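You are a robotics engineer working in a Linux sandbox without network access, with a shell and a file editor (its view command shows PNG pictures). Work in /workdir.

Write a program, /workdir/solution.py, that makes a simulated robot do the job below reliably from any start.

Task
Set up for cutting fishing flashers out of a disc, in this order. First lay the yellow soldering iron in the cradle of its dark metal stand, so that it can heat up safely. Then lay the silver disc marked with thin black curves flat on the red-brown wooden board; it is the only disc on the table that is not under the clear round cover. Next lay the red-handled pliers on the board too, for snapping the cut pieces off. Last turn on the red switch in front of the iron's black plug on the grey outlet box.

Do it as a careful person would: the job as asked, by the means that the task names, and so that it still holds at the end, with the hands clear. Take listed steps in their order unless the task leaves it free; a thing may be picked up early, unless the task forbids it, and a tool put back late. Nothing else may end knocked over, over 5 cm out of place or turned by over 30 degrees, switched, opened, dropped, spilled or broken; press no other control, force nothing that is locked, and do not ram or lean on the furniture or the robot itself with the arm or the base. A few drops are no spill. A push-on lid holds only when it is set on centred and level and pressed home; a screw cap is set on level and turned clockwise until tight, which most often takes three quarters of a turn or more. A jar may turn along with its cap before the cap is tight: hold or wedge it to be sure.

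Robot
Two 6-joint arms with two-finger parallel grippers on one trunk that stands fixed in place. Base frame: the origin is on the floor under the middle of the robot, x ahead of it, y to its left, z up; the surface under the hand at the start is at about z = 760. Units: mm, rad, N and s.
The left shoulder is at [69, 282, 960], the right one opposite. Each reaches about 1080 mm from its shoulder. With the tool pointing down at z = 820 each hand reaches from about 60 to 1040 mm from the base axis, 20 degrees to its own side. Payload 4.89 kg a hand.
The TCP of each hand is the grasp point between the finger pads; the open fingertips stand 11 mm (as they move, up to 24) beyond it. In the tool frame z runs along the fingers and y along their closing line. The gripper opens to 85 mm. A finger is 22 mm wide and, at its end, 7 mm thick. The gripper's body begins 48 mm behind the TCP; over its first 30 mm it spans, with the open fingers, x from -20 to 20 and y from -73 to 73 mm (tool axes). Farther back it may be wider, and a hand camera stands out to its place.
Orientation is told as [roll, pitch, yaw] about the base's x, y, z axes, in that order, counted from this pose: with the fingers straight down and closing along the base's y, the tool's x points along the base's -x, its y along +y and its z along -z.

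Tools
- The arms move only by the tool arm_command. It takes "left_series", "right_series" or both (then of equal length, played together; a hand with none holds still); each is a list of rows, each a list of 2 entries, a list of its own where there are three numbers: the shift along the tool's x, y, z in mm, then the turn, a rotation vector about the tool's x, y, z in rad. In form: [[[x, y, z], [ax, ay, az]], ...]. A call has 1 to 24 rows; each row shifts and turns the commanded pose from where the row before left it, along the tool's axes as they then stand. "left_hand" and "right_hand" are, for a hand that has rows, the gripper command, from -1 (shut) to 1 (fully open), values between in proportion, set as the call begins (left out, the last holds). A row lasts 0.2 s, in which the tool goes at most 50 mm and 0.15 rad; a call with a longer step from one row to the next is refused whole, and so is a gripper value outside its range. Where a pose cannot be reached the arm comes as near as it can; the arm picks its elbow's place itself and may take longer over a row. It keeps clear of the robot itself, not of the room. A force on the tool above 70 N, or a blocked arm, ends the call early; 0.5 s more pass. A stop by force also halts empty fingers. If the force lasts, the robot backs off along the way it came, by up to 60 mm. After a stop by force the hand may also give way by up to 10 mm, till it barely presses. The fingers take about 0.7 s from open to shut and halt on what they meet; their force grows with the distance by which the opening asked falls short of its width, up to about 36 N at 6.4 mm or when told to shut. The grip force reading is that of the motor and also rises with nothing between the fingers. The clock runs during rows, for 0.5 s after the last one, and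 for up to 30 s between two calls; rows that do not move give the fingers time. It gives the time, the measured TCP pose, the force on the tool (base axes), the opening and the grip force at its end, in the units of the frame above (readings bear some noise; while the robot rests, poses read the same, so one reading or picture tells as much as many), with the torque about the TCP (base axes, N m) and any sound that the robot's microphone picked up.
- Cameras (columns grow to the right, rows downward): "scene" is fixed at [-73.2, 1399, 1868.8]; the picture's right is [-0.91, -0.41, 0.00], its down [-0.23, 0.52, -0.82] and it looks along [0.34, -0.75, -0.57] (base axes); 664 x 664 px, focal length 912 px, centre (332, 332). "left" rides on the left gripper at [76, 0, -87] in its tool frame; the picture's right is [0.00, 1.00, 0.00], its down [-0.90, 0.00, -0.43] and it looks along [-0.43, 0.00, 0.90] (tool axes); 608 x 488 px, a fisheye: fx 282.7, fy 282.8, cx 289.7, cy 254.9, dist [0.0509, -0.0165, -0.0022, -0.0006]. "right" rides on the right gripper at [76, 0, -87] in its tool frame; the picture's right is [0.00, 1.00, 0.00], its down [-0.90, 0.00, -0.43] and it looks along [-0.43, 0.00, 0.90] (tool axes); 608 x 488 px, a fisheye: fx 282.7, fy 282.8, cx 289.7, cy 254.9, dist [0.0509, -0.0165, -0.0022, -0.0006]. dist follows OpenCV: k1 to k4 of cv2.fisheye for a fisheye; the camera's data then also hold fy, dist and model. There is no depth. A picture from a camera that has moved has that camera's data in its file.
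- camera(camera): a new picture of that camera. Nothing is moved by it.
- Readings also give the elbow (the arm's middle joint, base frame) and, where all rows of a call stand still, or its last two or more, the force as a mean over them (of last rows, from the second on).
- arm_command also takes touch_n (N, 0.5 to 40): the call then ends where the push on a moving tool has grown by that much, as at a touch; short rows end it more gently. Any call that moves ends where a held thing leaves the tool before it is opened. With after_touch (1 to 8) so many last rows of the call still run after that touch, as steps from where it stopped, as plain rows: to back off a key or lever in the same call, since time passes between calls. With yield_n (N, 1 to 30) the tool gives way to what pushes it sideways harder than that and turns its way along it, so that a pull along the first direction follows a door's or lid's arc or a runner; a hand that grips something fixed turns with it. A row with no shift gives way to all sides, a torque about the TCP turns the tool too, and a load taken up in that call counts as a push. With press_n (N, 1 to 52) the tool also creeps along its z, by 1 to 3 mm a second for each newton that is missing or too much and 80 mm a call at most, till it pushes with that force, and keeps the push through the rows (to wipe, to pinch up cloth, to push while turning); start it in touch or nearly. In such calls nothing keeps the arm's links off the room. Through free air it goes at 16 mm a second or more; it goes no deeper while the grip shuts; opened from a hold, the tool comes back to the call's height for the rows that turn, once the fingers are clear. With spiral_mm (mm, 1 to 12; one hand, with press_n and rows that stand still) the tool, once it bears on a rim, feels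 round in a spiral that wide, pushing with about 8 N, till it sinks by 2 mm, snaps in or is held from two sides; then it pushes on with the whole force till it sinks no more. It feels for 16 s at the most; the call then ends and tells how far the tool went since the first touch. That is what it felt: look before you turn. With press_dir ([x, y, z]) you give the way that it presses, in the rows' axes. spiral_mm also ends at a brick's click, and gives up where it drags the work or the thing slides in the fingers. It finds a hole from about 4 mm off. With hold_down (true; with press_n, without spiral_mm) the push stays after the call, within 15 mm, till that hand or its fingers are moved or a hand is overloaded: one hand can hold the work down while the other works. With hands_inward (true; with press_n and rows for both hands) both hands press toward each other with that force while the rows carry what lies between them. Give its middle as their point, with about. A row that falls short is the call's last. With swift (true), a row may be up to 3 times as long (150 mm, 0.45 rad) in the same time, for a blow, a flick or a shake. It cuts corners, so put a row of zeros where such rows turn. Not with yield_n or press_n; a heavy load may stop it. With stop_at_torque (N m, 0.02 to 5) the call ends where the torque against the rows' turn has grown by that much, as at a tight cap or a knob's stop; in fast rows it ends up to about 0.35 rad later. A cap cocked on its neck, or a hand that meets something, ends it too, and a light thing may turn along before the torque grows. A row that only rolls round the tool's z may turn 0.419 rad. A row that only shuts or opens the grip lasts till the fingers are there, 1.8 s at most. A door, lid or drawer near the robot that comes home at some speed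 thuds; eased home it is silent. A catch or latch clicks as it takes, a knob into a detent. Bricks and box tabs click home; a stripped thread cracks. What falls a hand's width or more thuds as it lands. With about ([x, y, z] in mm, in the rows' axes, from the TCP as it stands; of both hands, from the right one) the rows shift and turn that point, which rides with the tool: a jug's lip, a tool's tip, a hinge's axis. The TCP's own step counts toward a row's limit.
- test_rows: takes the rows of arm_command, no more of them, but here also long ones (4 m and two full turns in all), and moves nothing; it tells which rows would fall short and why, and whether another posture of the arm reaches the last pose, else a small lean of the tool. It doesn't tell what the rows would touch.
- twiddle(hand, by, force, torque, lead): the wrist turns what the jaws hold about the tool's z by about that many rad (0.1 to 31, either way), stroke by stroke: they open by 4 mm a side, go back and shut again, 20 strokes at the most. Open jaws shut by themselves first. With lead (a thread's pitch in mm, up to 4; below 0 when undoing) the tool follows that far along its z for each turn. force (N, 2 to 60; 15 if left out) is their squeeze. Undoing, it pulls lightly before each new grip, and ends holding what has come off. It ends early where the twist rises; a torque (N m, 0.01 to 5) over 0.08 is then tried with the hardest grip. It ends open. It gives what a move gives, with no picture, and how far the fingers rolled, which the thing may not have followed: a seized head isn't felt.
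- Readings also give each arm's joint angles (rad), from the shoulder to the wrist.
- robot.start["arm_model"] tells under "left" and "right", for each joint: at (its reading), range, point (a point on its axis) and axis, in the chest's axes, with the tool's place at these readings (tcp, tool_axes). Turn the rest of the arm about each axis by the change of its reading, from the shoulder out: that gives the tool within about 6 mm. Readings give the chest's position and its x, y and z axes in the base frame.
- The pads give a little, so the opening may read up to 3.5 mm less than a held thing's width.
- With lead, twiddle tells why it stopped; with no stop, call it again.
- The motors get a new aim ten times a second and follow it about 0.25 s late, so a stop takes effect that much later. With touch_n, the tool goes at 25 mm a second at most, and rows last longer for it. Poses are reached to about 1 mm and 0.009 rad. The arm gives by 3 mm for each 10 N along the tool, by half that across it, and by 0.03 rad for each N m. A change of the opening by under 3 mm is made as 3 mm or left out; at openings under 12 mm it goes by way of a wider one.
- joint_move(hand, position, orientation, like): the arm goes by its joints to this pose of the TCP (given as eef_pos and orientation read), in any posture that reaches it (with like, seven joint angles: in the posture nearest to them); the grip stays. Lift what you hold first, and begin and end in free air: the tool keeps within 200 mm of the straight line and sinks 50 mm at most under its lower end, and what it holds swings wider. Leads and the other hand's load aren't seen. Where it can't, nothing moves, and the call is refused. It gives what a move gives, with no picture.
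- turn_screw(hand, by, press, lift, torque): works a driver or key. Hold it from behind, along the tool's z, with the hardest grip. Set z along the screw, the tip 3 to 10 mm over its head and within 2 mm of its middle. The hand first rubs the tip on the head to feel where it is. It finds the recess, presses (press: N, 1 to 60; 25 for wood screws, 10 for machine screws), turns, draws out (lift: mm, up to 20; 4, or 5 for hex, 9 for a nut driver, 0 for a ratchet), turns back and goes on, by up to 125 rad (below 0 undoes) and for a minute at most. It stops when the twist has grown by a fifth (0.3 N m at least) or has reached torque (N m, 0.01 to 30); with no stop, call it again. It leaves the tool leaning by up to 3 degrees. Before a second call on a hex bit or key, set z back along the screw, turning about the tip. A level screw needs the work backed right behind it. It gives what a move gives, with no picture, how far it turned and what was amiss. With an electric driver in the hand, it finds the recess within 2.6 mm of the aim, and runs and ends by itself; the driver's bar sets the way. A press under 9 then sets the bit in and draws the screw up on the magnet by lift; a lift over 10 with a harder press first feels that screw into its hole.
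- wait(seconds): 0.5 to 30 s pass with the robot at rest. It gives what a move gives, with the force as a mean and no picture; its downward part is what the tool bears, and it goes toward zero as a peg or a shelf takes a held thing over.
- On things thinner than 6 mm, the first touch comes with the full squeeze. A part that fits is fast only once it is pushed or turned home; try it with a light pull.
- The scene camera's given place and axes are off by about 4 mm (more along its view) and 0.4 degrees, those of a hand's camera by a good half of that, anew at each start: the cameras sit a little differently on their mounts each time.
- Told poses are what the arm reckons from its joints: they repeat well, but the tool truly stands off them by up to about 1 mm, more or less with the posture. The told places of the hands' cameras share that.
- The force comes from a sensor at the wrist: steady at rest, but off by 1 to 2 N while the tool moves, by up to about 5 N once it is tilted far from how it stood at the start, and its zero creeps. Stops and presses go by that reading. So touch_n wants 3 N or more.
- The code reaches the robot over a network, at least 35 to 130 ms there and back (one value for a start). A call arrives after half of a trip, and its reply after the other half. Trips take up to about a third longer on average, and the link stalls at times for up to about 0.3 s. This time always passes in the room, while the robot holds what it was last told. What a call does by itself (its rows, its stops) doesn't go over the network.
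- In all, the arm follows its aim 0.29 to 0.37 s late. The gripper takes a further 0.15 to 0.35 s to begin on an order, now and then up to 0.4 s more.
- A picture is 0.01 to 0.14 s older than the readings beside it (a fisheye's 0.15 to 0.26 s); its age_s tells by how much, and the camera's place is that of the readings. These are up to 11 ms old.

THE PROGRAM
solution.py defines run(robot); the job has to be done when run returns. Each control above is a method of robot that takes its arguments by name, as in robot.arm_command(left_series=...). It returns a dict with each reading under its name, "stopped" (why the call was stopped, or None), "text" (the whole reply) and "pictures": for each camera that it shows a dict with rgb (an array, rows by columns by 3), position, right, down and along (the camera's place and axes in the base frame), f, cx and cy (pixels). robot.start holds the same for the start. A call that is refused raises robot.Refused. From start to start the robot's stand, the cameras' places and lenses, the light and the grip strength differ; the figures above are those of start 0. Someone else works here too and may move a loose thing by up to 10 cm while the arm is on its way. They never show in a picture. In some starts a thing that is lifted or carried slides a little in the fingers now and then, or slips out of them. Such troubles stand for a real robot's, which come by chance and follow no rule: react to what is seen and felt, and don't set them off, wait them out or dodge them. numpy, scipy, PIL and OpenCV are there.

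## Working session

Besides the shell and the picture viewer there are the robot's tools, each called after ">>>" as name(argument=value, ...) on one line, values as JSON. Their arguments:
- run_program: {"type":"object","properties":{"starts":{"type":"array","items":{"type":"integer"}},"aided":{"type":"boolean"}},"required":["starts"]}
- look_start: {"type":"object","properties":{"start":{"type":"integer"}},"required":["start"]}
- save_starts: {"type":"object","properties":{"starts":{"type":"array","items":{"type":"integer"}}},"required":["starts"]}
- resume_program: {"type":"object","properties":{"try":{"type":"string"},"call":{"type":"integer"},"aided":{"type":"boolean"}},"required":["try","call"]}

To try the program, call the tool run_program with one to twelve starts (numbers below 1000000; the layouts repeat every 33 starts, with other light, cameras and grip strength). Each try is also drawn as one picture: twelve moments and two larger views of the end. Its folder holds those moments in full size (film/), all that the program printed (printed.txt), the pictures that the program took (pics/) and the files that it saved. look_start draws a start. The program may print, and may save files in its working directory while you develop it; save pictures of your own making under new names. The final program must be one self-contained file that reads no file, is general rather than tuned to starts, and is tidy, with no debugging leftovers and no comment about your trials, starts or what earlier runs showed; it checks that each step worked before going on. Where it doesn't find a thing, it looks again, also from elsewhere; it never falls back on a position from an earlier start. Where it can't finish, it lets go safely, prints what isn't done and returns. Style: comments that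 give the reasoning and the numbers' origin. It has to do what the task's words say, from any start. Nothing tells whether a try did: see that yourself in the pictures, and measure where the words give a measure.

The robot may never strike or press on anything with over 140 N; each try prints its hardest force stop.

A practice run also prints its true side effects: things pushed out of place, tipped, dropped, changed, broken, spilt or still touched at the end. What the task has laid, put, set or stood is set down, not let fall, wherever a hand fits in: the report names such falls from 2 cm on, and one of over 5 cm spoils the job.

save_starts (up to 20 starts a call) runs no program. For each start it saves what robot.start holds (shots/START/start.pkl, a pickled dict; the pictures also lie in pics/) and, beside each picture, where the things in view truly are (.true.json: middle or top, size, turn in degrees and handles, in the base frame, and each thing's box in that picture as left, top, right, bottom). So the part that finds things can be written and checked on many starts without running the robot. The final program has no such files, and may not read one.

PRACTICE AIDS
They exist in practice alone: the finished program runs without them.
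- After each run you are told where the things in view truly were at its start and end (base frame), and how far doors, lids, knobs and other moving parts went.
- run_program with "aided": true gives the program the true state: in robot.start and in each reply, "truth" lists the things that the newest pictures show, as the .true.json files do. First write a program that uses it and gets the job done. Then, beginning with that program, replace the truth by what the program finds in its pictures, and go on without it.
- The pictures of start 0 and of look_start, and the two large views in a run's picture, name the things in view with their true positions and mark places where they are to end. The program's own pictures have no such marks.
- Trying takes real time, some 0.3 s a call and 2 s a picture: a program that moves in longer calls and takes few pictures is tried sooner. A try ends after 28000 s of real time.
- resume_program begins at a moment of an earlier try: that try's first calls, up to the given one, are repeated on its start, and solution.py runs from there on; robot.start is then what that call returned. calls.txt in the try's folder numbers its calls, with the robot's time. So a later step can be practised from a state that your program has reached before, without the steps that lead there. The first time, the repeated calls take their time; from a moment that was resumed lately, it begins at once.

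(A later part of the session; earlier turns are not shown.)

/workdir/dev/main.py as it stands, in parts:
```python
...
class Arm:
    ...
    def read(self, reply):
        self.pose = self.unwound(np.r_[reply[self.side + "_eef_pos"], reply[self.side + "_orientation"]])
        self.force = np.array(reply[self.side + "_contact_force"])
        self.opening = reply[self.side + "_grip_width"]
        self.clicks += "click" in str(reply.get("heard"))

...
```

View /workdir/runs/032_start114/film.png

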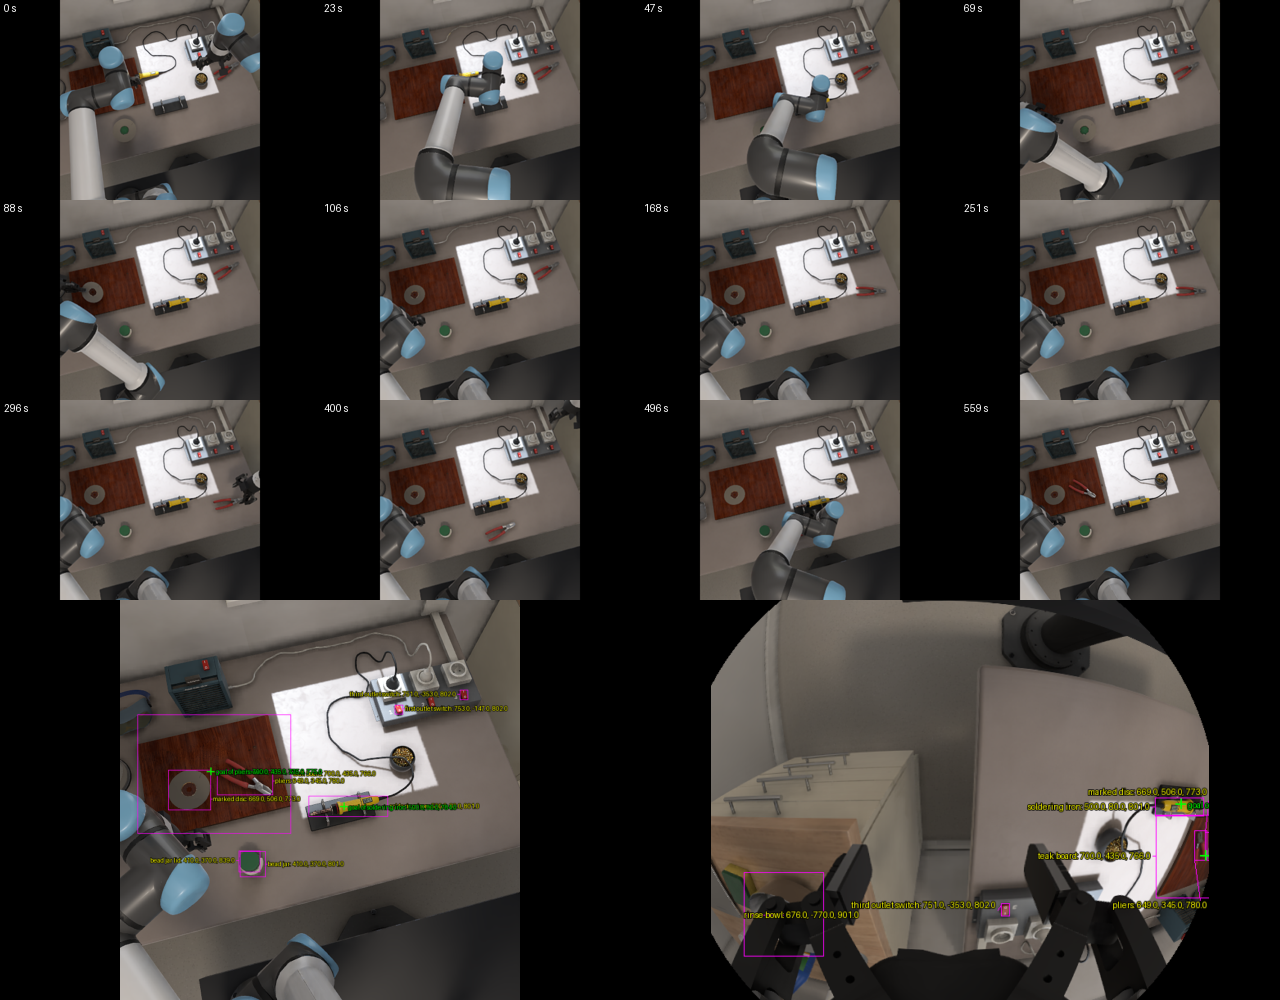

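```bash
cd /workdir && cmp solution.py dev/main.py; cat dev/build.sh; sed -n 1,330p dev/main.py
```

```text
#!/bin/bash
cd /workdir
if [ "$1" = clean ]; then cp dev/main.py solution.py; else cat dev/main.py dev/tail.py > solution.py; fi
python3 -c "import solution" && rm -rf __pycache__ && wc -l solution.py
"""Set up the bench: iron into its stand, disc and pliers onto the board, then the iron's switch on.

Things are found by matching their outlines in the hand cameras' pictures. Each step is looked
at or felt afterwards and is repeated from a fresh look if it did not work.

A *pose* is that of a TCP: [x, y, z, roll, pitch, yaw].
A *place* is that of a thing: [x, y, z, yaw, spread]. Its own x axis points to its front end;
the spread is how far each half of a hinged thing stands open.
Units are mm, rad and N.
"""
from collections import namedtuple
from contextlib import suppress
from functools import cached_property
from itertools import product

import cv2
import numpy as np
from scipy.optimize import minimize
from scipy.spatial.transform import Rotation

# From the robot's description.
TABLE = 760.0
TOOL_DOWN = np.diag([-1.0, 1.0, -1.0])  # the tool's axes at roll = pitch = yaw = 0
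CAMERA_AT = np.array([76.0, 0.0, -87.0])  # tool frame
CAMERA_AXES = np.array([[0, 1, 0], [-0.90, 0, -0.43], [-0.43, 0, 0.90]])  # right, down, along
FULL_OPENING = 85.0
STILL = [[0, 0, 0], [0, 0, 0]]  # a row that does not move

UP = np.array([0.0, 0.0, 1.0])
CLEAR = TABLE + 160  # a TCP this high passes over the tallest thing in the work area, the plug's cord
ATTEMPTS = 6
# Camera x, y (toward the arm's own side) and pitch: the far and the near part of the arm's half
# of the table; failing those, the table's middle and its outer end.
MAIN_VIEWS = ((620, 270, -0.2), (500, 270, 0.2))
OTHER_VIEWS = ((580, 0, 0), (580, 480, 0))


class Setback(Exception):
    """This attempt at a step cannot go on; a new one may work."""


# ---------------------------------------------------------------- geometry

def heading(yaw):
    return np.array([np.cos(yaw), np.sin(yaw), 0.0])


def unit(vector):
    """The level direction of a vector."""
    return heading(np.arctan2(vector[1], vector[0]))


def wrap(angle):
    return (angle + np.pi) % (2 * np.pi) - np.pi


def tool_axes(angles):
    return Rotation.from_euler("xyz", angles).as_matrix() @ TOOL_DOWN


def pose_for(point, angles, tool_point=(0, 0, 0)):
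    """The pose with these angles that brings a point of the tool frame to `point`."""
    return np.r_[point - tool_axes(angles) @ tool_point, angles]


def shifted(pose, shift):
    return np.r_[pose[:3] + shift, pose[3:]]


def turned(vectors, yaw):
    return vectors @ np.array([heading(yaw), heading(yaw + np.pi / 2), UP])


def seen_from(place, point):
    """How far a point lies ahead of a place and to its left."""
    return turned(np.r_[point[:2] - place[:2], 0], -place[3])[:2]


# ---------------------------------------------------------------- pictures

def ramp(value, zero, one):
    return np.clip((value - zero) / (one - zero), 0, 1)


class Picture:
    """A hand camera's picture as maps of colour cues, which can be read at points in the room."""

    def __init__(self, shot, opening):
        self.shot, self.opening = shot, opening
        rgb = cv2.GaussianBlur(shot["rgb"].astype(np.float32), (0, 0), 0.8) + 4  # no zeros in ratios
        # Table, floor and walls are near grey, so their median gives the camera's colour cast.
        top, low = rgb.max(axis=2), rgb.min(axis=2)
        greyish = (low > 0.65 * top) & (low > 55) & (top < 220)
        grey = np.median(rgb[greyish], axis=0) if greyish.any() else np.ones(3, np.float32)
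        balanced = rgb * (grey.mean() / grey)
        r, g, b = cv2.split(balanced)
        # Red plastic and the board are equally red (0.55 on this scale); they differ in their
        # share of orange, 0.05 against 0.25.
        reddish = ramp(1 - np.maximum(g, b) / r, 0.15, 0.40)
        orange = ramp((g - b) / np.maximum(r - b, 1), 0.10, 0.20)
        # The disc mirrors the ceiling: as bright as the table, but 5 % less blue.
        soft = cv2.GaussianBlur(balanced, (0, 0), 1.2)
        olive = np.log(soft[..., 1] / soft[..., 2]) / 0.04
        # Each cue is scaled to step by about 1 across the outline that it is meant for.
        self.cues = {
            "red": reddish * (1 - orange),
            "wood": reddish * orange,
            # Not a ratio: in sunlight the iron is almost white, with blue just 40 levels lower.
            "yellow": ramp(rgb[..., :2].min(axis=2) - rgb[..., 2], 20, 45) * ramp(g / r, 0.65, 0.78),
            "green": ramp(1 - np.maximum(r, b) / g, 0.03, 0.13),
            "dark": (1 - reddish) * np.log(grey.mean() / g) / 0.4,  # dark grey, unlike the board
            "black": -np.log(g) / 1.2,
            "olive": olive,
            "silver": np.minimum(olive, 2) * (1 - reddish) - reddish,  # against both table and board
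        }

    def sample(self, cue, points):
        """The cue at a 2-D array of points; NaN where the camera cannot see them."""
        shot = self.shot
        local = (points - shot["position"]) @ np.array([shot["right"], shot["down"], shot["along"]]).T
        radius = np.hypot(local[..., 0], local[..., 1]) + 1e-9
        angle = np.arctan2(radius, local[..., 2])
        scale = angle * np.polyval([*shot["dist"][::-1], 1], angle ** 2) / radius  # OpenCV's fisheye
        u = shot["cx"] + shot["f"] * scale * local[..., 0]
        v = shot["cy"] + shot["fy"] * scale * local[..., 1]
        values = cv2.remap(self.cues[cue], u.astype(np.float32), v.astype(np.float32),
                           cv2.INTER_LINEAR, borderValue=np.nan)
        # Where the line of sight passes the fingers' near side (tool x = 11, plus a margin), it
        # is free beyond their tips (z = 24) or through the gap between them, short of the palm.
        sight = local @ CAMERA_AXES
        share = (CAMERA_AT[0] - 14) / np.maximum(-sight[..., 0], 1e-9)
        y, z = np.abs(share * sight[..., 1]), share * sight[..., 2] + CAMERA_AT[2]
        behind_hand = (share < 1) & (z < 28) & ((1.3 * y > self.opening / 2) | (z < -38))
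        return np.where(behind_hand | (angle > 1.05), np.nan, values)  # the image circle ends at 1.1


# ---------------------------------------------------------------- what the things look like

# An outline: points on it, and normals that point to the side with less of the cue. On a hinged
# thing it turns about x = hinge, by swing times the spread.
Edge = namedtuple("Edge", "cue points normals hinge swing", defaults=(0, 0))
# heights: where its outline may lie; turn: after which it looks the same again (0 if round);
# enough: the least score that counts as seen; spreads: the ones to try.
Thing = namedtuple("Thing", "name edges heights turn enough spreads", defaults=((0,),))


def polygon(cue, corners, z=0.0, spacing=8.0):
    """The outline through anticlockwise corners."""
    corners = np.array(corners, float)
    points, normals = [], []
    for a, b in zip(corners, np.roll(corners, -1, axis=0)):
        length = np.linalg.norm(b - a)
        count = max(1, round(length / spacing))
        points += [[*(a + (b - a) * (k + 0.5) / count), z] for k in range(count)]
        normals += [[(b - a)[1] / length, (a - b)[0] / length, 0]] * count
    return Edge(cue, np.array(points), np.array(normals))


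def profile(cue, half, **options):
    """A symmetric outline, from pairs of x and half width."""
    return polygon(cue, [(x, -y) for x, y in half] + half[::-1], **options)


def circle(cue, radius, x=0.0, z=0.0, count=24):
    normals = np.array([heading(2 * np.pi * k / count) for k in range(count)])
    return Edge(cue, radius * normals + [x, 0, z], normals)


def part(edge, chosen):
    keep = chosen(edge.points[:, 0], edge.points[:, 1])
    return Edge(edge.cue, edge.points[keep], edge.normals[keep])


def iron_handle():
    """The yellow part's outline at the height of its axis; in front it arches over the 26 mm nut."""
    half = [(-91, 6), (-78, 11), (-55, 13.5), (16, 13.5), (18.5, 18.5), (28, 18.5)]
    edge = profile("yellow", half, spacing=5)
    x, y, z = edge.points.T
    z += (x > 27.9) * np.sqrt(np.maximum(13 ** 2 - y ** 2, 0))
    return edge


def pliers_handle(side):
    corners = [(-86, 26), (-45, 26.5), (-20, 24.7), (14, 19.5), (14, 5), (-10, 10.5), (-45, 14), (-86, 15.5)]
    return polygon("red", [(x, side * y) for x, y in corners][::-side])._replace(hinge=PLIERS_HINGE, swing=-side)


def lid_from_the_side():
    """The jar's lid as an upright rectangle across the line of sight."""
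    edge = profile("green", [(-14, 25), (0, 25)], spacing=4)
    return Edge(edge.cue, edge.points[:, ::-1], edge.normals[:, ::-1])


def stand_plates():
    """The bright, 5 mm thick top edges of the stand's low rear V and high front V."""
    half = [(-60, 12, 31), (-60, 22, 39), (-60, 30, 42), (47, 13, 48), (47, 22, 54), (47, 30, 54)]
    tops = [(x, side * y, z) for side in (-1, 1) for x, y, z in half]
    normals = np.array([[1.0, 0, 0], [-1.0, 0, 0]]).repeat(len(tops), axis=0)
    return Edge("dark", np.tile(tops, (2, 1)) - 2.5 * normals, normals)


# All sizes are measured on the things themselves, from each thing's middle.
BOARD_HALF = np.array([200.0, 150.0])
BOARD_TOP = TABLE + 12
DISC_RADIUS = 60.0
CRADLE_HEIGHT = 41.0  # of the iron's axis above the table when it lies in the stand
PLIERS_HINGE = 47.0

IRON = Thing("soldering iron", [iron_handle()], [TABLE + 22], 2 * np.pi, 0.5)
IRON_COLLAR = Thing("iron's collar", [part(iron_handle(), lambda x, y: x > 16)], [], 2 * np.pi, 0.4)
# Both halves of the base must fit, which the corner of a shadow or of a box does not achieve.
STAND_BASE = profile("dark", [(-95, 37.5), (95, 37.5)], z=6, spacing=12)
STAND = Thing("iron stand", [part(STAND_BASE, lambda x, y: y > 0), part(STAND_BASE, lambda x, y: y < 0)],
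              [TABLE], np.pi, 0.65)
STAND_PLATES = STAND._replace(edges=[stand_plates()])
# The front corners are what an iron held over the stand leaves in sight.
STAND_CORNERS = STAND._replace(edges=[part(profile("dark", [(-95, 37.5), (95, 37.5)], z=6, spacing=6),
                                           lambda x, y: (x > 70) & (abs(y) > 17))], enough=0.7)
BOARD = Thing("wooden board", [profile("wood", [(-200, 150), (200, 150)], spacing=25)], [BOARD_TOP], np.pi, 0.5)
# The loose disc lies on a jar, whose green lid shows through its clear hub; that tells it from
# the discs under the cover. Its height follows from its apparent size.
DISC = Thing("marked disc", [circle("olive", DISC_RADIUS, count=48), circle("green", 20.5)],
             TABLE + np.arange(20, 150, 20), 0, 0.55)
JAR_LID = Thing("jar under the disc", [lid_from_the_side()], [], 0, 0.5)
LAID_DISC = Thing("marked disc at the board", [circle("silver", DISC_RADIUS, count=48)], [BOARD_TOP + 1], 0, 0.55)
PLIERS = Thing("pliers", [pliers_handle(1), pliers_handle(-1)], [TABLE + 8], 2 * np.pi, 0.45,
               spreads=(0, 0.09, 0.18, 0.27))
# Only the wanted rocker has a black plug behind it.
SWITCH = Thing("switch in front of the black plug",
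               [profile("red", [(-14, 8), (14, 8)], spacing=5), circle("black", 20, x=75, z=28)],
               [TABLE + 46], 2 * np.pi, 0.52)


# ---------------------------------------------------------------- matching outlines

def laid_out(edge, place, offset=0):
    """An edge's points, `offset` out along their normals, as vectors from the thing's middle."""
    hinge = np.array([edge.hinge, 0, 0])
    own = hinge + turned(edge.points + offset * edge.normals - hinge, edge.swing * place[4])
    return turned(own, place[3])


def agreement(steps):
    """The mean step of a cue across an outline. Up to 40 % may be hidden without loss."""
    seen = np.isfinite(steps).sum(axis=0)
    return np.nansum(np.clip(steps, -1, 1), axis=0) / np.maximum(seen, 0.6 * len(steps))


def match(picture, thing, place, gap):
    """A score for each edge, from samples up to `gap` to either side of it; 1 is perfect."""
    offsets = gap / 3 * np.array([-1, -2, -3, 1, 2, 3])[:, None, None]
    scores = []
    for edge in thing.edges:
        values = picture.sample(edge.cue, place[:3] + laid_out(edge, place, offsets))
        scores.append(agreement((values[:3] - values[3:]).ravel()))
    return np.array(scores)


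def grain(thing):
    """A thing's radius and the search grid's cell, which grows with it to keep the search quick."""
    radius = max(np.hypot(*edge.points[:, :2].T).max() for edge in thing.edges)
    return radius, max(2.5, radius / 35)


def refine(picture, thing, place, free=None):
    """Moves a place to the best match near it. Gives that place and its worst edge's score."""
    place = np.array(place, float)
    free = free or [0, 1, 3 if thing.turn else 2] + [4] * any(thing.spreads)
    scale = np.array([1, 1, 2, 0.015, 0.01])[free]  # changes that shift an outline by about 1 mm
    cell = grain(thing)[1]

    def cost(change, gap):
        moved = place.copy()
        moved[free] += change * scale
        return -match(picture, thing, moved, gap).mean()

    for gap in (3 * cell, 1.5 * cell):
        simplex = np.vstack([np.zeros(len(free)), np.eye(len(free)) * gap / 2])
        place[free] += scale * minimize(cost, simplex[0], args=(gap,), method="Nelder-Mead",
                                        options={"initial_simplex": simplex, "xatol": 0.1}).x
    return place, match(picture, thing, place, 3 * cell).min()


def refine_best(picture, thing, places, free=None):
    """The best of the fits from several places, since one fit reaches only about 3 cells far."""
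    return max((refine(picture, thing, place, free) for place in places), key=lambda fit: fit[1])


def search(picture, thing, centre, span=(130, 130)):
    """The best place within `span` of `centre`, at any yaw, and its score.

    The usual span covers a thing that someone has moved by 100 mm.
    """
    radius, cell = grain(thing)
    rows, columns = (int(2 * half / cell) for half in span)
    border = int(radius * (1 + max(thing.spreads)) / cell) + 4
    xs, ys = (middle + (np.arange(-border, count + border) - count / 2) * cell
              for middle, count in zip(centre, (rows, columns)))
    grid = np.stack(np.broadcast_arrays(xs[:, None], ys, 0.0), axis=-1)

    def edge_scores(edge, values, place):
        sides = []
        for offset in (-2, 2):
            cells = np.rint(laid_out(edge, place, offset * cell) / cell).astype(int) + border
            sides.append(np.array([values[i:i + rows, j:j + columns] for i, j, _ in cells]))
        return agreement(sides[0] - sides[1])

    found = []
    for height in thing.heights:
        maps = [picture.sample(edge.cue, grid + (height + edge.points[:, 2].mean()) * UP) for edge in thing.edges]
        # Half a step of yaw or spread moves no point by more than 2 cells.
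        for yaw, spread in product(np.arange(0, thing.turn or 0.1, np.pi / 30), thing.spreads):
            place = np.array([0, 0, height, yaw, spread], float)
            scores = np.min([edge_scores(edge, values, place) for edge, values in zip(thing.edges, maps)], axis=0)
            i, j = np.unravel_index(scores.argmax(), scores.shape)
            place[:2] = grid[i + border, j + border, :2]
            found.append((place, scores[i, j]))
    found.sort(key=lambda fit: -fit[1])
    return refine_best(picture, thing, [place for place, _ in found[:4]])


def follow(picture, thing, place):
    """Where a thing that was at `place` is now, or None. It may have been moved by 100 mm."""
    now, score = refine(picture, thing, place)
    if score < thing.enough + 0.15:  # a displaced outline can still fit in part
        elsewhere, other = search(picture, thing._replace(heights=[place[2]]), place)
        if other > score + 0.05:
            now, score = elsewhere, other
            if thing.turn == np.pi:  # keep the same end in front
                now[3] = place[3] + wrap(2 * (now[3] - place[3])) / 2
```

```bash
cd /workdir && sed -n 330,640p dev/main.py
```

```text
                now[3] = place[3] + wrap(2 * (now[3] - place[3])) / 2
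    return now if score >= thing.enough else None


# ---------------------------------------------------------------- an arm

class Arm:
    def __init__(self, robot, side):
        self.robot, self.side = robot, side
        self.sign = 1 if side == "left" else -1
        self.shoulder = np.add(robot.start["chest position"], robot.start["arm_model"][side]["point"][0])
        self.clicks = 0
        self.read(robot.start)
        self.taken_at = None  # the pose at which the thing in the hand was gripped
        self.held_width = 0.0

    def read(self, reply):
        self.pose = self.unwound(np.r_[reply[self.side + "_eef_pos"], reply[self.side + "_orientation"]])
        self.force = np.array(reply[self.side + "_contact_force"])
        self.opening = reply[self.side + "_grip_width"]
        self.clicks += "click" in str(reply.get("heard"))

    def call(self, control, **arguments):
        try:
            return control(**arguments)
        except self.robot.Refused as refusal:
            raise Setback(f"the robot refused a call ({refusal})") from refusal

    def command(self, rows, opening=None, touch=None, press=None):
        """Plays up to 24 rows and gives the reason for a stop, if there was one."""
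        hand = None if opening is None else 2 * min(opening / FULL_OPENING, 1) - 1
        options = {self.side + "_series": rows, self.side + "_hand": hand, "touch_n": touch, "press_n": press}
        reply = self.call(self.robot.arm_command, **{key: value for key, value in options.items() if value is not None})
        self.read(reply)
        return reply["stopped"] or ""

    @staticmethod
    def rows(start, goal, count):
        """Rows that blend position and angles evenly."""
        poses = np.linspace(start, goal, count + 1)
        axes = [tool_axes(pose[3:]) for pose in poses]
        return [[(axes[k].T @ (poses[k + 1] - poses[k])[:3]).tolist(),
                 Rotation.from_matrix(axes[k].T @ axes[k + 1]).as_rotvec().tolist()] for k in range(count)]

    def outward(self, point):
        """The yaw of the line from the shoulder to a point."""
        return np.arctan2(point[1] - self.shoulder[1], point[0] - self.shoulder[0])

    def twist(self, pose):
        """About the last joint's angle at a pose; the arm's sideways offset adds some 0.2 rad."""
        return wrap(pose[5] - self.outward(pose) - 0.2 * self.sign)

    def unwound(self, pose):
        """The same pose with its yaw in the last joint's range, so that no move passes its end."""
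        return np.r_[pose[:5], self.outward(pose) + 0.2 * self.sign + self.twist(pose)]

    def reaches(self, *poses):
        """Whether the arm can go through these poses, with some reach and twist to spare."""
        if abs(self.twist(poses[-1])) > 2.8:  # the joint ends at 3.05
            return False
        beyond = shifted(poses[-1], 10 * heading(self.outward(poses[-1])))
        path = [self.pose, *map(self.unwound, (*poses, beyond))]
        rows = [row for a, b in zip(path, path[1:]) for row in self.rows(a, b, 4)]
        return "every row is in reach" in self.call(self.robot.test_rows, **{self.side + "_series": rows})["text"]

    def move(self, goal, step=45.0, opening=None, touch=None, press=None):
        """Goes to a pose, `step` mm a row.

        With `touch` it stops at that push and tells if it did. With `press` it keeps that push on
        what lies under the fingers.
        """
        goal = self.unwound(goal)
        turn = np.abs(goal[3:] - self.pose[3:]).sum()
        # Turns slow down with the step; 45 mm and 0.14 rad are just under a row's limits.
        count = max(1, int(np.ceil(max(np.linalg.norm((goal - self.pose)[:3]), turn * 45 / 0.14) / step)))
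        rows = self.rows(self.pose, goal, count)
        load = np.linalg.norm(self.force)
        if not touch:
            rows.append(STILL)  # the arm and the next picture lag: let them settle
        stopped = ""
        while rows and not stopped:
            stopped, rows = self.command(rows[:24], opening, touch, press), rows[24:]
        # A pose out of reach raises no stop. The arm also gives 0.3 mm per N, which is no miss.
        missed = np.linalg.norm((self.pose - goal)[:3]) > 8 + 0.3 * max(load, np.linalg.norm(self.force))
        if self.taken_at is not None and ("left the tool" in stopped or self.opening < 0.5 * self.held_width):
            raise Setback("it slipped out of the fingers")
        if touch and "as much as was asked" in stopped:
            return True
        if stopped or missed:
            raise Setback(f"the {self.side} arm did not get there ({stopped or 'out of reach'})")
        return False

    def rise(self, height, **options):
        """Straight up to that height, unless the hand is there already."""
        if self.pose[2] < height - 1:
            self.move(shifted(self.pose, (height - self.pose[2]) * UP), **options)

    def travel(self, goal, opening):
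        """Takes the empty hand to a pose: up, across above the things, and down."""
        self.rise(CLEAR)
        self.move(shifted(goal, max(0, CLEAR - goal[2]) * UP), opening=opening)
        if goal[2] < CLEAR:
            self.move(goal)

    def grip(self, opening):
        self.command([STILL], opening)

    def take(self, least, most):
        """Shuts the fingers and tells whether they stopped at a width that fits the thing."""
        self.grip(0)
        if least < self.opening < most:
            self.taken_at, self.held_width = self.pose.copy(), self.opening
        return self.taken_at is not None

    def release(self, opening):
        self.taken_at = None
        self.grip(opening)

    def set_down(self, pose, push):
        """Lowers what is held toward a pose until something bears it, and lets go."""
        # Up to 8 mm beyond the pose: more than the pictures' error and the arm's give.
        if not self.move(shifted(pose, 15 * UP), step=5, touch=push):
            if not self.move(shifted(pose, -8 * UP), step=2, touch=push):
                raise Setback("nothing was felt under it")
        self.release(self.held_width + 20)

    def recover(self):
        """After a setback: puts what is still held back where it came from, and gets clear."""
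        home, self.taken_at = self.taken_at, None
        # A thing that slipped may still hang by a thinner part, so the fingers are asked.
        if home is not None and self.take(0.5, FULL_OPENING):
            with suppress(Setback):
                self.rise(home[2] + 70, step=20)
                self.move(np.r_[home[:2], self.pose[2], home[3:]], step=25)
            with suppress(Setback):
                self.move(shifted(self.pose, (home[2] - 3 - self.pose[2]) * UP), step=3, touch=4)
            self.release(self.held_width + 25)
        fingers = tool_axes(self.pose[3:])[:, 2]
        with suppress(Setback):
            if fingers[2] > -0.7 and self.pose[2] < CLEAR:  # a level hand may have a finger under the disc
                self.move(shifted(self.pose, -60 * fingers), step=15)
            self.rise(CLEAR, step=25)

    def park(self):
        """In front of its own shoulder, high up and out of the other arm's way."""
        pose = np.array([420, 480 * self.sign, TABLE + 290, 0, 0, 0.0])
        if np.linalg.norm((pose - self.pose)[:3]) > 20:
            self.travel(pose, FULL_OPENING)

    def look(self):
        return Picture(self.call(self.robot.camera, camera=self.side)["pictures"][self.side], self.opening)

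    def look_at(self, point, distance=250):
        """A picture from above a point, or slantwise from nearer the shoulder.

        Far points are always seen slantwise, which keeps the wrist from under the wall shelf.
        """
        for lean in (0, 0.25, 0.5) if point[0] < 700 else (0.25, 0.5):
            yaw = self.outward(point) if lean else 0
            eye = point[:3] + distance * (UP - np.tan(lean + 0.08) * heading(yaw))
            pose = pose_for(eye, (0, -lean, yaw), CAMERA_AT)
            if self.reaches(pose):
                self.travel(pose, FULL_OPENING)
                return self.look()
        raise Setback(f"the {self.side} arm cannot get a view of {np.round(point[:2])}")

    def survey(self, views):
        """Wide pictures from 440 mm above the table."""
        pictures = []
        for x, y, pitch in views:
            self.travel(pose_for([x, y * self.sign, TABLE + 440], (0, pitch, 0), CAMERA_AT), FULL_OPENING)
            pictures.append(self.look())
        return pictures

    @cached_property
    def overview(self):
        return self.survey(MAIN_VIEWS)


# ---------------------------------------------------------------- the job

# A way to grip a thing. poses: alternatives, the best first; opening: on the way down;
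# widths: between which the shut fingers have to stop.
Grip = namedtuple("Grip", "poses opening widths")


class Bench:
    def __init__(self, robot):
        self.left, self.right = Arm(robot, "left"), Arm(robot, "right")
        self.last_seen = {}  # where each thing was last seen in this run
        self.laid = set()  # the things that have been set down where they belong
        self.switched = False

    def use(self, arm):
        """Gives this arm the room over the table."""
        (self.right if arm is self.left else self.left).park()
        return arm

    def guesses(self, arm, thing):
        """Rough places for a thing: where it last was, then from ever more pictures."""
        if thing.name in self.last_seen:
            yield self.last_seen[thing.name]
        # The work lies between the table's front edge and the board's back edge; behind that are
        # the fan and other tall things.
        back = 1000 if thing is BOARD else self.last_seen[BOARD.name][0] + BOARD_HALF[1]
        for views in (None, OTHER_VIEWS, MAIN_VIEWS):
            fits = []
            for picture in arm.survey(views) if views else arm.overview:
                y = picture.shot["position"][1]
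                fits.append(search(picture, thing, ((250 + back) / 2, y), ((back - 250) / 2, 420)))
            for place, score in sorted(fits, key=lambda fit: -fit[1]):
                if score > 0.7 * thing.enough:  # from afar things are blurred and partly hidden
                    yield place

    def locate(self, arm, thing):
        """Finds a thing and gives its place and the picture from close by that confirmed it."""
        for guess in self.guesses(arm, thing):
            for _ in range(2):  # once more if the thing turns out to lie at the side of the view
                picture = arm.look_at(guess, 420 if thing is BOARD else 250)
                place, score = search(picture, thing, guess)
                if score < thing.enough:
                    break
                if np.linalg.norm((place - guess)[:2]) < 40:
                    self.last_seen[thing.name] = place
                    return place, picture
                guess = place
        raise Setback(f"the {thing.name} could not be found")

    def on_board(self, point, margin=0.0):
        return np.all(np.abs(seen_from(self.last_seen[BOARD.name], point)) < BOARD_HALF - margin)

    def resting(self, picture, thing, place):
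        """The place again, at the height of what the thing lies on."""
        height = thing.heights[0]
        if thing is IRON and np.all(np.abs(seen_from(self.last_seen[STAND.name], place)) < (95, 30)):
            height = TABLE + CRADLE_HEIGHT
        elif self.on_board(place):
            height += BOARD_TOP - TABLE
        return refine(picture, thing, np.r_[place[:2], height, place[3:]])[0]

    def pick(self, arm, thing, grips):
        """Grips a lying thing from above and gives its place.

        `grips` lists the grips that suit a place, the best first. Since the thing may be moved at
        any time, it is looked at from just above and again between the open fingers, and the way
        down ends at the first touch.
        """
        self.laid.discard(thing.name)
        place, blocked = None, 0
        for tries in range(10):
            if place is None:
                place, picture = self.locate(arm, thing)
                place = self.resting(picture, thing, place)
            choice = blocked % len(grips(place))
            poses, opening, widths = grips(place)[choice]
            goal = next((pose for pose in poses if arm.reaches(shifted(pose, 70 * UP), pose)), None)
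            if goal is None:
                raise Setback(f"the {thing.name} lies out of reach")
            if np.linalg.norm((goal - arm.pose)[:2]) < 25 and abs(wrap(goal[5] - arm.pose[5])) < 0.3:
                arm.move(shifted(goal, 70 * UP), opening=opening)
            else:
                arm.travel(shifted(goal, 70 * UP), opening)
            place, stayed = self.still_there(arm, thing, place, (8, 4))
            if not stayed:
                continue
            goal = min(grips(place)[choice].poses, key=lambda pose: abs(wrap(pose[5] - arm.pose[5])))
            touched = arm.move(goal, step=5, touch=4)
            if touched:  # closing fingers reach 6 mm farther down
                arm.move(shifted(arm.pose, 6 * UP))
            now, stayed = self.still_there(arm, thing, place, (12, 6))
            # From this close, a thing that is propped up on something looks moved time after time.
            # Then the width alone has to tell.
            if stayed or tries > 2:
                if arm.pose[2] < goal[2] + 14 and arm.take(*widths):
                    return now if stayed else place
                blocked += touched  # something lies in a finger's way: try the next grip
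            place = now
            arm.grip(opening)
            arm.rise(goal[2] + 70, step=20)
        raise Setback(f"the {thing.name} could not be gripped")

    def still_there(self, arm, thing, place, tolerance):
        """A new look: the thing's place or None, and whether it is within tolerance of the old one."""
        picture = arm.look()
        now = follow(picture, thing, place)
        if now is None:
            return None, False
        now = self.last_seen[thing.name] = self.resting(picture, thing, now)
        return now, np.all(np.abs(seen_from(place, now)) < tolerance) and np.all(np.abs(wrap(now - place)[3:]) < 0.12)

    # ---- the iron

    def find_stand(self):
        """The stand's place, with the high narrow V that takes the hot shaft in front."""
        place, picture = self.locate(self.left, STAND)
        ends = [place, place + [0, 0, 0, np.pi, 0]]
        return max(ends, key=lambda end: match(picture, STAND_PLATES, end, 4)[0])

    def lay_iron(self):
        arm = self.use(self.left)
        self.locate(arm, BOARD)
        stand = self.find_stand()

        def grips(place):
            # On the yellow handle, 8 mm behind the middle, so that the fingers later pass between
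            # the two Vs. The camera is on the tip's side, clear of the cord. The fingers come down
            # 14 mm to either side of the 27 mm handle, or 7 mm where there is less room.
            pose = pose_for(place[:3], (0, 0, place[3] + np.pi), (8, 0, 6))
            return [Grip([pose], opening, (21, 32)) for opening in (55, 41)]

        def in_cradle(ahead):
```

```bash
cd /workdir && sed -n 640,945p dev/main.py
```

```text
        def in_cradle(ahead):
            # 21 mm behind the stand's middle the front V bears the shaft, 15 mm clear of the nut.
            middle = stand[:3] - 21 * heading(stand[3]) + CRADLE_HEIGHT * UP
            return pose_for(middle, (0, 0, stand[3] + np.pi), (ahead, 0, 6))

        self.pick(arm, IRON, grips)
        carry = TABLE + 105  # the iron passes 30 mm over the Vs
        arm.rise(carry, step=20)
        goal = in_cradle(8)
        arm.move(np.r_[goal[:2], carry, goal[3:]], step=25)

        # On the way the stand may have been moved, and the iron may have slid in the fingers.
        picture = arm.look()
        near = [shifted(stand, [x, y, 0]) for x, y in product((-6, 6), repeat=2)]
        now, score = refine_best(picture, STAND_CORNERS, near, free=[0, 1])
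        # Each of the two views of it may be off by 9 mm, through the camera's mounting and the slant.
        if score < STAND_CORNERS.enough or np.linalg.norm(now - stand) > 18:
            raise Setback("the stand has been moved")
        hand = np.r_[arm.pose[:3] - 3 * UP, arm.pose[5] + np.pi, 0]  # as high as the collar, which lay raised
        near = [shifted(hand, ahead * heading(hand[3])) for ahead in range(-6, 23, 7)]
        iron, score = refine_best(picture, IRON_COLLAR, near, free=[0, 1])
        if score < IRON_COLLAR.enough:
            raise Setback("the iron has slid far in the fingers")

        goal = in_cradle(seen_from(hand, iron)[0])
        arm.move(shifted(goal, 35 * UP), step=15)
        arm.set_down(goal, push=5)
        self.laid.add(IRON.name)
        arm.rise(CLEAR, step=25)

    def iron_in_stand(self):
        if IRON.name not in self.laid:
            return False
        picture = self.use(self.left).look_at(self.last_seen[STAND.name])
        stand = follow(picture, STAND, self.last_seen[STAND.name])
        if stand is None:
            return False
        iron, score = search(picture, IRON._replace(heights=[TABLE + CRADLE_HEIGHT]), stand)
        if score < IRON.enough:
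            return False
        self.last_seen[IRON.name] = iron
        # Seated in both Vs it is centred and parallel. Less than 7 mm behind the stand's middle its
        # nut would ride on the front V; 40 mm behind, only the tip would.
        ahead, aside = seen_from(stand, iron)
        return -40 < ahead < -7 and abs(aside) < 8 and abs(np.sin(iron[3] - stand[3])) < 0.1

    # ---- the disc

    def pinch_disc(self):
        """Lifts the disc by its faces where it overhangs the jar, with a level hand. Gives its place."""
        arm = self.left
        disc, _ = self.locate(arm, DISC)
        # The fingers point across the robot's front and 30 degrees back: straight across, the
        # wrist's axes would line up.
        yaw = -np.pi / 6

        def before(gap, above):
            return pose_for(disc[:3] + above * UP, (-np.pi / 2, 0, yaw), (0, 0, DISC_RADIUS + gap))

        def approach(gap, **options):
            """Brings the TCP to `gap` outside the rim and gives the place of the lid under the disc."""
            # 3 mm high on purpose: lifting the rim a little is harmless, pressing on the jar is not.
            if arm.move(before(gap, 3), **options):
                raise Setback("the hand met something on its way to the disc")
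            picture = arm.look()  # from here the disc is a mere line, but the lid shows from the side
            toward = disc[:2] - picture.shot["position"][:2]
            near = [np.r_[disc[:2], disc[2] + above, np.arctan2(*toward[::-1]), 0] for above in range(-18, 19, 6)]
            lid, score = refine_best(picture, JAR_LID, near)
            # A distance follows only from an apparent size, and so is less sure than a bearing. That
            # goes for the lid's distance here, and for the disc's height as seen from above.
            if score < JAR_LID.enough or np.any(np.abs(seen_from(lid, disc)) > (30, 15)):
                raise Setback("the jar is not where the disc was seen")
            return lid

        waiting = before(60, 100)
        upright = np.r_[waiting[:2], waiting[2] + 50, 0, 0, yaw]
        if not arm.reaches(upright, waiting, before(60, 0)):
            raise Setback("the disc lies out of reach")
        arm.travel(upright, 36)
        arm.move(waiting)
        jar = approach(60, step=20)
        disc[2] += 0.7 * (jar[2] + 1 - disc[2])
        # At a gap of 2 mm the pads cover 22 mm of the disc and stop 11 mm short of the lid. A disc
        # that lies off the jar's middle leaves less room, and is gripped less deep.
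        approach(np.clip(seen_from(jar, disc)[0] - 2, 2, 14), step=5, touch=5)
        if not arm.take(0.5, 4):  # it is 1.2 mm thick; empty fingers read 0
            arm.grip(36)
            raise Setback("the fingers missed the disc")
        arm.move(shifted(arm.pose, 17 * UP), step=8)  # 20 mm over the lid
        return disc

    def board_spot(self, side, inset):
        """The point `inset` in from both edges at the board's near left (1) or right (-1) corner."""
        board = self.last_seen[BOARD.name]
        local = np.sign(seen_from(board, board[:2] + [-1, side])) * (BOARD_HALF - inset)
        return board[:3] + turned(np.r_[local, 0], board[3])

    def confirm_board(self, arm):
        """Makes sure that the board is still there before something is set down on it."""
        # From just above it a third of its outline shows, which scores 0.5 in the right place.
        if match(arm.look(), BOARD, self.last_seen[BOARD.name], 20)[0] < 0.3:
            raise Setback("the board has been moved")

    def lay_disc(self):
        arm = self.use(self.left)
        self.locate(arm, BOARD)
        spot = self.board_spot(1, 2 * DISC_RADIUS)  # this leaves the board's right half for the pliers
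        slipped = self.find_laid_disc()
        if slipped is not None:
            self.slide_disc(slipped, spot)
            return
        disc = self.pinch_disc()
        far_rim = (0, 0, np.linalg.norm(disc[:2] - arm.pose[:2]) + DISC_RADIUS)  # tool frame
        finger_corner = (0, 21, 23)  # the lowest edge of the lower finger when it is 26 mm open
        way = unit(spot - disc[:3])
        yaw = -np.pi / 12  # sloped, the hand can point more nearly straight across
        forward = heading(yaw - np.pi / 2)

        def sloped(point, degrees, tool_point):
            return pose_for(point, (np.radians(degrees - 90), 0, yaw), tool_point)

        # Level until it is clear of the jar (radius 31), then low over the board, since a disc is
        # easily scratched by a fall. From 25 degrees on, the gripper's body stays above the far rim.
        landing = spot + DISC_RADIUS * forward
        self.last_seen[LAID_DISC.name] = np.r_[spot - 80 * way, 0, 0]  # where to look if it slips out
        arm.move(shifted(arm.pose, 100 * way), step=25)
        arm.move(sloped(landing - 100 * way + 10 * UP, 25, far_rim), step=25)
        arm.move(sloped(landing + 10 * UP, 25, far_rim), step=20)
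        # Like a spatula: the far rim goes down first. At 36 degrees the gripper's body clears the
        # board even with the lower fingertip just above it.
        arm.move(sloped(landing + 10 * UP, 36, far_rim), step=20)
        self.confirm_board(arm)
        arm.move(sloped(landing + 2 * UP, 36, far_rim), step=2, touch=4)
        # The near rim now rests on the lower finger, which lowers it, still 18 mm under it. The finger
        # then steepens and slides out, so that the rim runs down its end onto the board.
        arm.release(26)
        self.last_seen[LAID_DISC.name][:3] = spot
        arm.move(sloped(spot - 42 * forward + 3 * UP, 36, finger_corner), step=6)
        arm.move(sloped(spot - 52 * forward + 3 * UP, 50, finger_corner), step=15)
        arm.move(shifted(arm.pose, -30 * forward), step=6)
        arm.rise(CLEAR)

    def slide_disc(self, disc, spot):
        """Draws a disc that overhangs the board onto it with a fingertip; it is too thin to grip there."""
        arm = self.left
        way = unit(spot - disc[:3])
        # Pulled ahead of its middle it follows without swinging out. The fingertip, 22 mm wide,
        # has to stay inside the rim, and the board has to bear its leading edge.
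        points = [np.r_[disc[:2], BOARD_TOP + 1] + ahead * way for ahead in (20, 30, 40)]
        fingertip = next((point for point in points if self.on_board(point + 11 * way, 8)), None)
        if fingertip is None:
            raise Setback("the disc lies beside the board")
        on_disc = pose_for(fingertip, (0, 0, np.arctan2(way[1], way[0])), (0, 0, 24))
        arm.travel(shifted(on_disc, 25 * UP), 0)
        touched = arm.move(shifted(on_disc, -6 * UP), step=2, touch=3)
        if not touched or refine(arm.look(), LAID_DISC, disc)[1] < LAID_DISC.enough:
            raise Setback("the disc is not under the fingertip")
        # A fingertip creeps on the smooth disc, so a stroke is kept short; another can follow.
        arm.move(shifted(arm.pose, min(np.linalg.norm(spot - disc[:3]), 100) * way), step=8, press=6)
        arm.rise(CLEAR, step=25)

    def find_laid_disc(self):
        """The disc's place on or at the board, or None; until it has been carried there, without looking."""
        if LAID_DISC.name not in self.last_seen:
            return None
        expected = self.last_seen[LAID_DISC.name]
        disc = follow(self.use(self.left).look_at(expected), LAID_DISC, expected)
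        if disc is None or disc[2] > BOARD_TOP + 40:  # any higher, it is back on its jar
            return None
        self.last_seen[LAID_DISC.name] = disc
        return disc

    def disc_on_board(self):
        disc = self.find_laid_disc()
        return disc is not None and self.on_board(disc, DISC_RADIUS) and abs(disc[2] - BOARD_TOP) < 15

    # ---- the pliers

    def lay_pliers(self):
        self.locate(self.use(self.left), BOARD)
        on_left = PLIERS.name in self.last_seen and self.last_seen[PLIERS.name][1] > 0
        arm = self.use(self.left if on_left else self.right)
        lean = 0.3  # pointed outward over the board, this adds the 70 mm of reach that are needed there

        def poses(point, yaws, above):
            return [pose_for(point, (0, -lean, yaw), (0, 0, above / np.cos(lean))) for yaw in yaws]

        def grips(place):
            # Across both handles (53 mm), 10 mm behind the middle, where they balance. Wide open,
            # they fit between the fingers only 30 mm nearer the hinge; that grip shuts them, proves
            # too narrow and is taken anew. At 16 mm above their axis the TCP leaves 2.5 mm between
            # the leaning fingertips and the table.
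            point = place[:3] + (30 * np.clip((place[4] - 0.05) / 0.18, 0, 1) - 10) * heading(place[3])
            found = [Grip(poses(point, (place[3] + np.pi, place[3]), 16), 80, (47, 60))]
            # Where a finger has no room beside them, by one handle (12 mm), with the other finger
            # between the two. Fingers this close together reach 5 mm farther down.
            hinge = place[:3] + PLIERS_HINGE * heading(place[3])
            for behind, side in product((25, 50), (1, -1)):
                yaw = place[3] - side * place[4]
                point = hinge + turned(np.array([-PLIERS_HINGE - behind, 19.5 * side, 0]), yaw)
                found.append(Grip(poses(point, (yaw, yaw + np.pi), 21), 27, (7, 18)))
            return found

        place = self.pick(arm, PLIERS, grips)
        in_hand = tool_axes(arm.pose[3:]).T @ (place[:3] - arm.pose[:3])
        # Along the corner's diagonal and 105 mm in from both edges, the pliers (173 by 53) stay
        # 25 mm inside the board.
        spot = self.board_spot(-1, 105)
        diagonal = self.board_spot(-1, 106) - spot
        goal = pose_for(spot + 8 * UP, (0, -lean, np.arctan2(diagonal[1], diagonal[0])), in_hand)

        # A steel tool is not carried over the cord, the pot or the switches. It goes lengthwise
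        # along the bare strip between the stand and the table's front edge, and turns off short of the jar.
        carry = TABLE + 115  # high enough to pass 30 mm over the stand all the same
        arm.rise(carry, step=20)
        stand = self.last_seen[STAND.name][:2]
        x, y = arm.pose[:2] - stand
        if y < (80 if x < 0 else -200):  # otherwise they are past the stand, or behind it and past the pot
            for corner in stand + [(-105, y + 40), (-105, 120)]:
                arm.move(np.r_[corner, carry, 0, -lean, np.pi / 2], step=30)
        arm.move(np.r_[goal[:2], carry, goal[3:]], step=30)
        self.confirm_board(arm)
        arm.move(shifted(goal, 35 * UP), step=15)
        self.last_seen[PLIERS.name] = np.r_[goal[:2], BOARD_TOP + 8, goal[5], 0]
        arm.set_down(goal, push=5)
        self.laid.add(PLIERS.name)
        arm.rise(CLEAR, step=25)

    def pliers_on_board(self):
        if PLIERS.name not in self.laid:
            return False
        expected = self.last_seen[PLIERS.name]
        picture = self.use(self.left).look_at(expected)
        pliers, score = search(picture, PLIERS._replace(heights=[BOARD_TOP + 8]), expected)
        if score < PLIERS.enough:
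            return False
        self.last_seen[PLIERS.name] = pliers
        tip = 87 * heading(pliers[3])
        outline = pliers[:3] + np.vstack([tip, *(laid_out(edge, pliers) for edge in PLIERS.edges)])
        disc = self.last_seen[LAID_DISC.name]
        return all(self.on_board(point) and np.linalg.norm(seen_from(disc, point)) > DISC_RADIUS for point in outline)

    # ---- the switch

    def switch_on(self):
        arm = self.use(self.right)
        rocker, _ = self.locate(arm, SWITCH)
        # The raised end, marked I, is the one toward the plug. Leaning keeps the hand off the plug
        # and makes one edge of the shut fingertips (11 mm aside, 24 mm out) the lowest part.
        spot = rocker[:3] + 9.5 * heading(rocker[3])
        on_rocker = pose_for(spot, (0, -0.35, rocker[3]), (11, 0, 24))
        arm.travel(shifted(on_rocker, 20 * UP), 0)
        clicks = arm.clicks
        arm.move(shifted(on_rocker, -8 * UP), step=1.5, touch=3)
        first, rest = arm.pose[2], arm.force[2]
        while arm.clicks == clicks and arm.force[2] - rest < 48 and arm.pose[2] > first - 8:
            arm.move(shifted(arm.pose, -2 * UP))  # 7 N more each time; a switch takes 40 N at most
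        # A rocker that has gone over clicks, and at a second touch this end is found 4 mm lower.
        arm.move(shifted(arm.pose, 25 * UP), step=10)
        arm.move(shifted(on_rocker, -10 * UP), step=1.5, touch=3)
        second = arm.pose[2]
        self.switched = arm.clicks > clicks or first - second > 2.5
        arm.rise(CLEAR, step=25)


# holds: tells whether the step's result is there; until it has been done, without looking.
Step = namedtuple("Step", "name do holds")


def ensure(bench, step):
    """Does a step until it holds, a few times at most, and tells whether it does."""
    for attempts_left in range(ATTEMPTS, -1, -1):
        try:
            if step.holds():
                return True
            if attempts_left:
                step.do()
        except Setback as setback:
            print(f"Setback while trying to {step.name}: {setback}.")
            bench.left.recover()
            bench.right.recover()
    return False


def run(robot):
    bench = Bench(robot)
    laying = [Step("lay the iron in its stand", bench.lay_iron, bench.iron_in_stand),
              Step("lay the disc on the board", bench.lay_disc, bench.disc_on_board),
              Step("lay the pliers on the board", bench.lay_pliers, bench.pliers_on_board)]
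    switching = Step("turn on the iron's switch", bench.switch_on, lambda: bench.switched)
    done = {step.name: False for step in (*laying, switching)}
    # The power goes on only after the earlier steps have been looked over once more.
    for step in (*laying, *laying[:2], switching):
        done[step.name] = ensure(bench, step)
        if not done[step.name]:
            break
    for arm in (bench.left, bench.right):
        with suppress(Setback):
            arm.park()
    missing = [name for name in done if not done[name]]
    print(f"Not done: {'; '.join(missing)}." if missing else "All done.")
```

```bash
cd /workdir && python3 - <<'E'
p='dev/main.py'
s=open(p).read()
s=s.replace("ATTEMPTS = 6\n","ATTEMPTS = 12  # for each step; a slip costs one, and the pliers have more than a metre to go\n")
s=s.replace('"""Does a step until it holds, a few times at most, and tells whether it does."""','"""Does a step until it holds or the attempts are used up, and tells whether it holds."""')
open(p,'w').write(s)
E
diff dev/main.py dev/main_v6.py; dev/build.sh clean; ls; ls -d tries/* 2>/dev/null | tail -14
```

```text
31c31
< ATTEMPTS = 12  # for each step; a slip costs one, and the pliers have more than a metre to go
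---
> ATTEMPTS = 6
910c910
<     """Does a step until it holds or the attempts are used up, and tells whether it holds."""
---
>     """Does a step until it holds, a few times at most, and tells whether it does."""
940 solution.py
dev
out
pics
runs
shots
solution.py
start0
```

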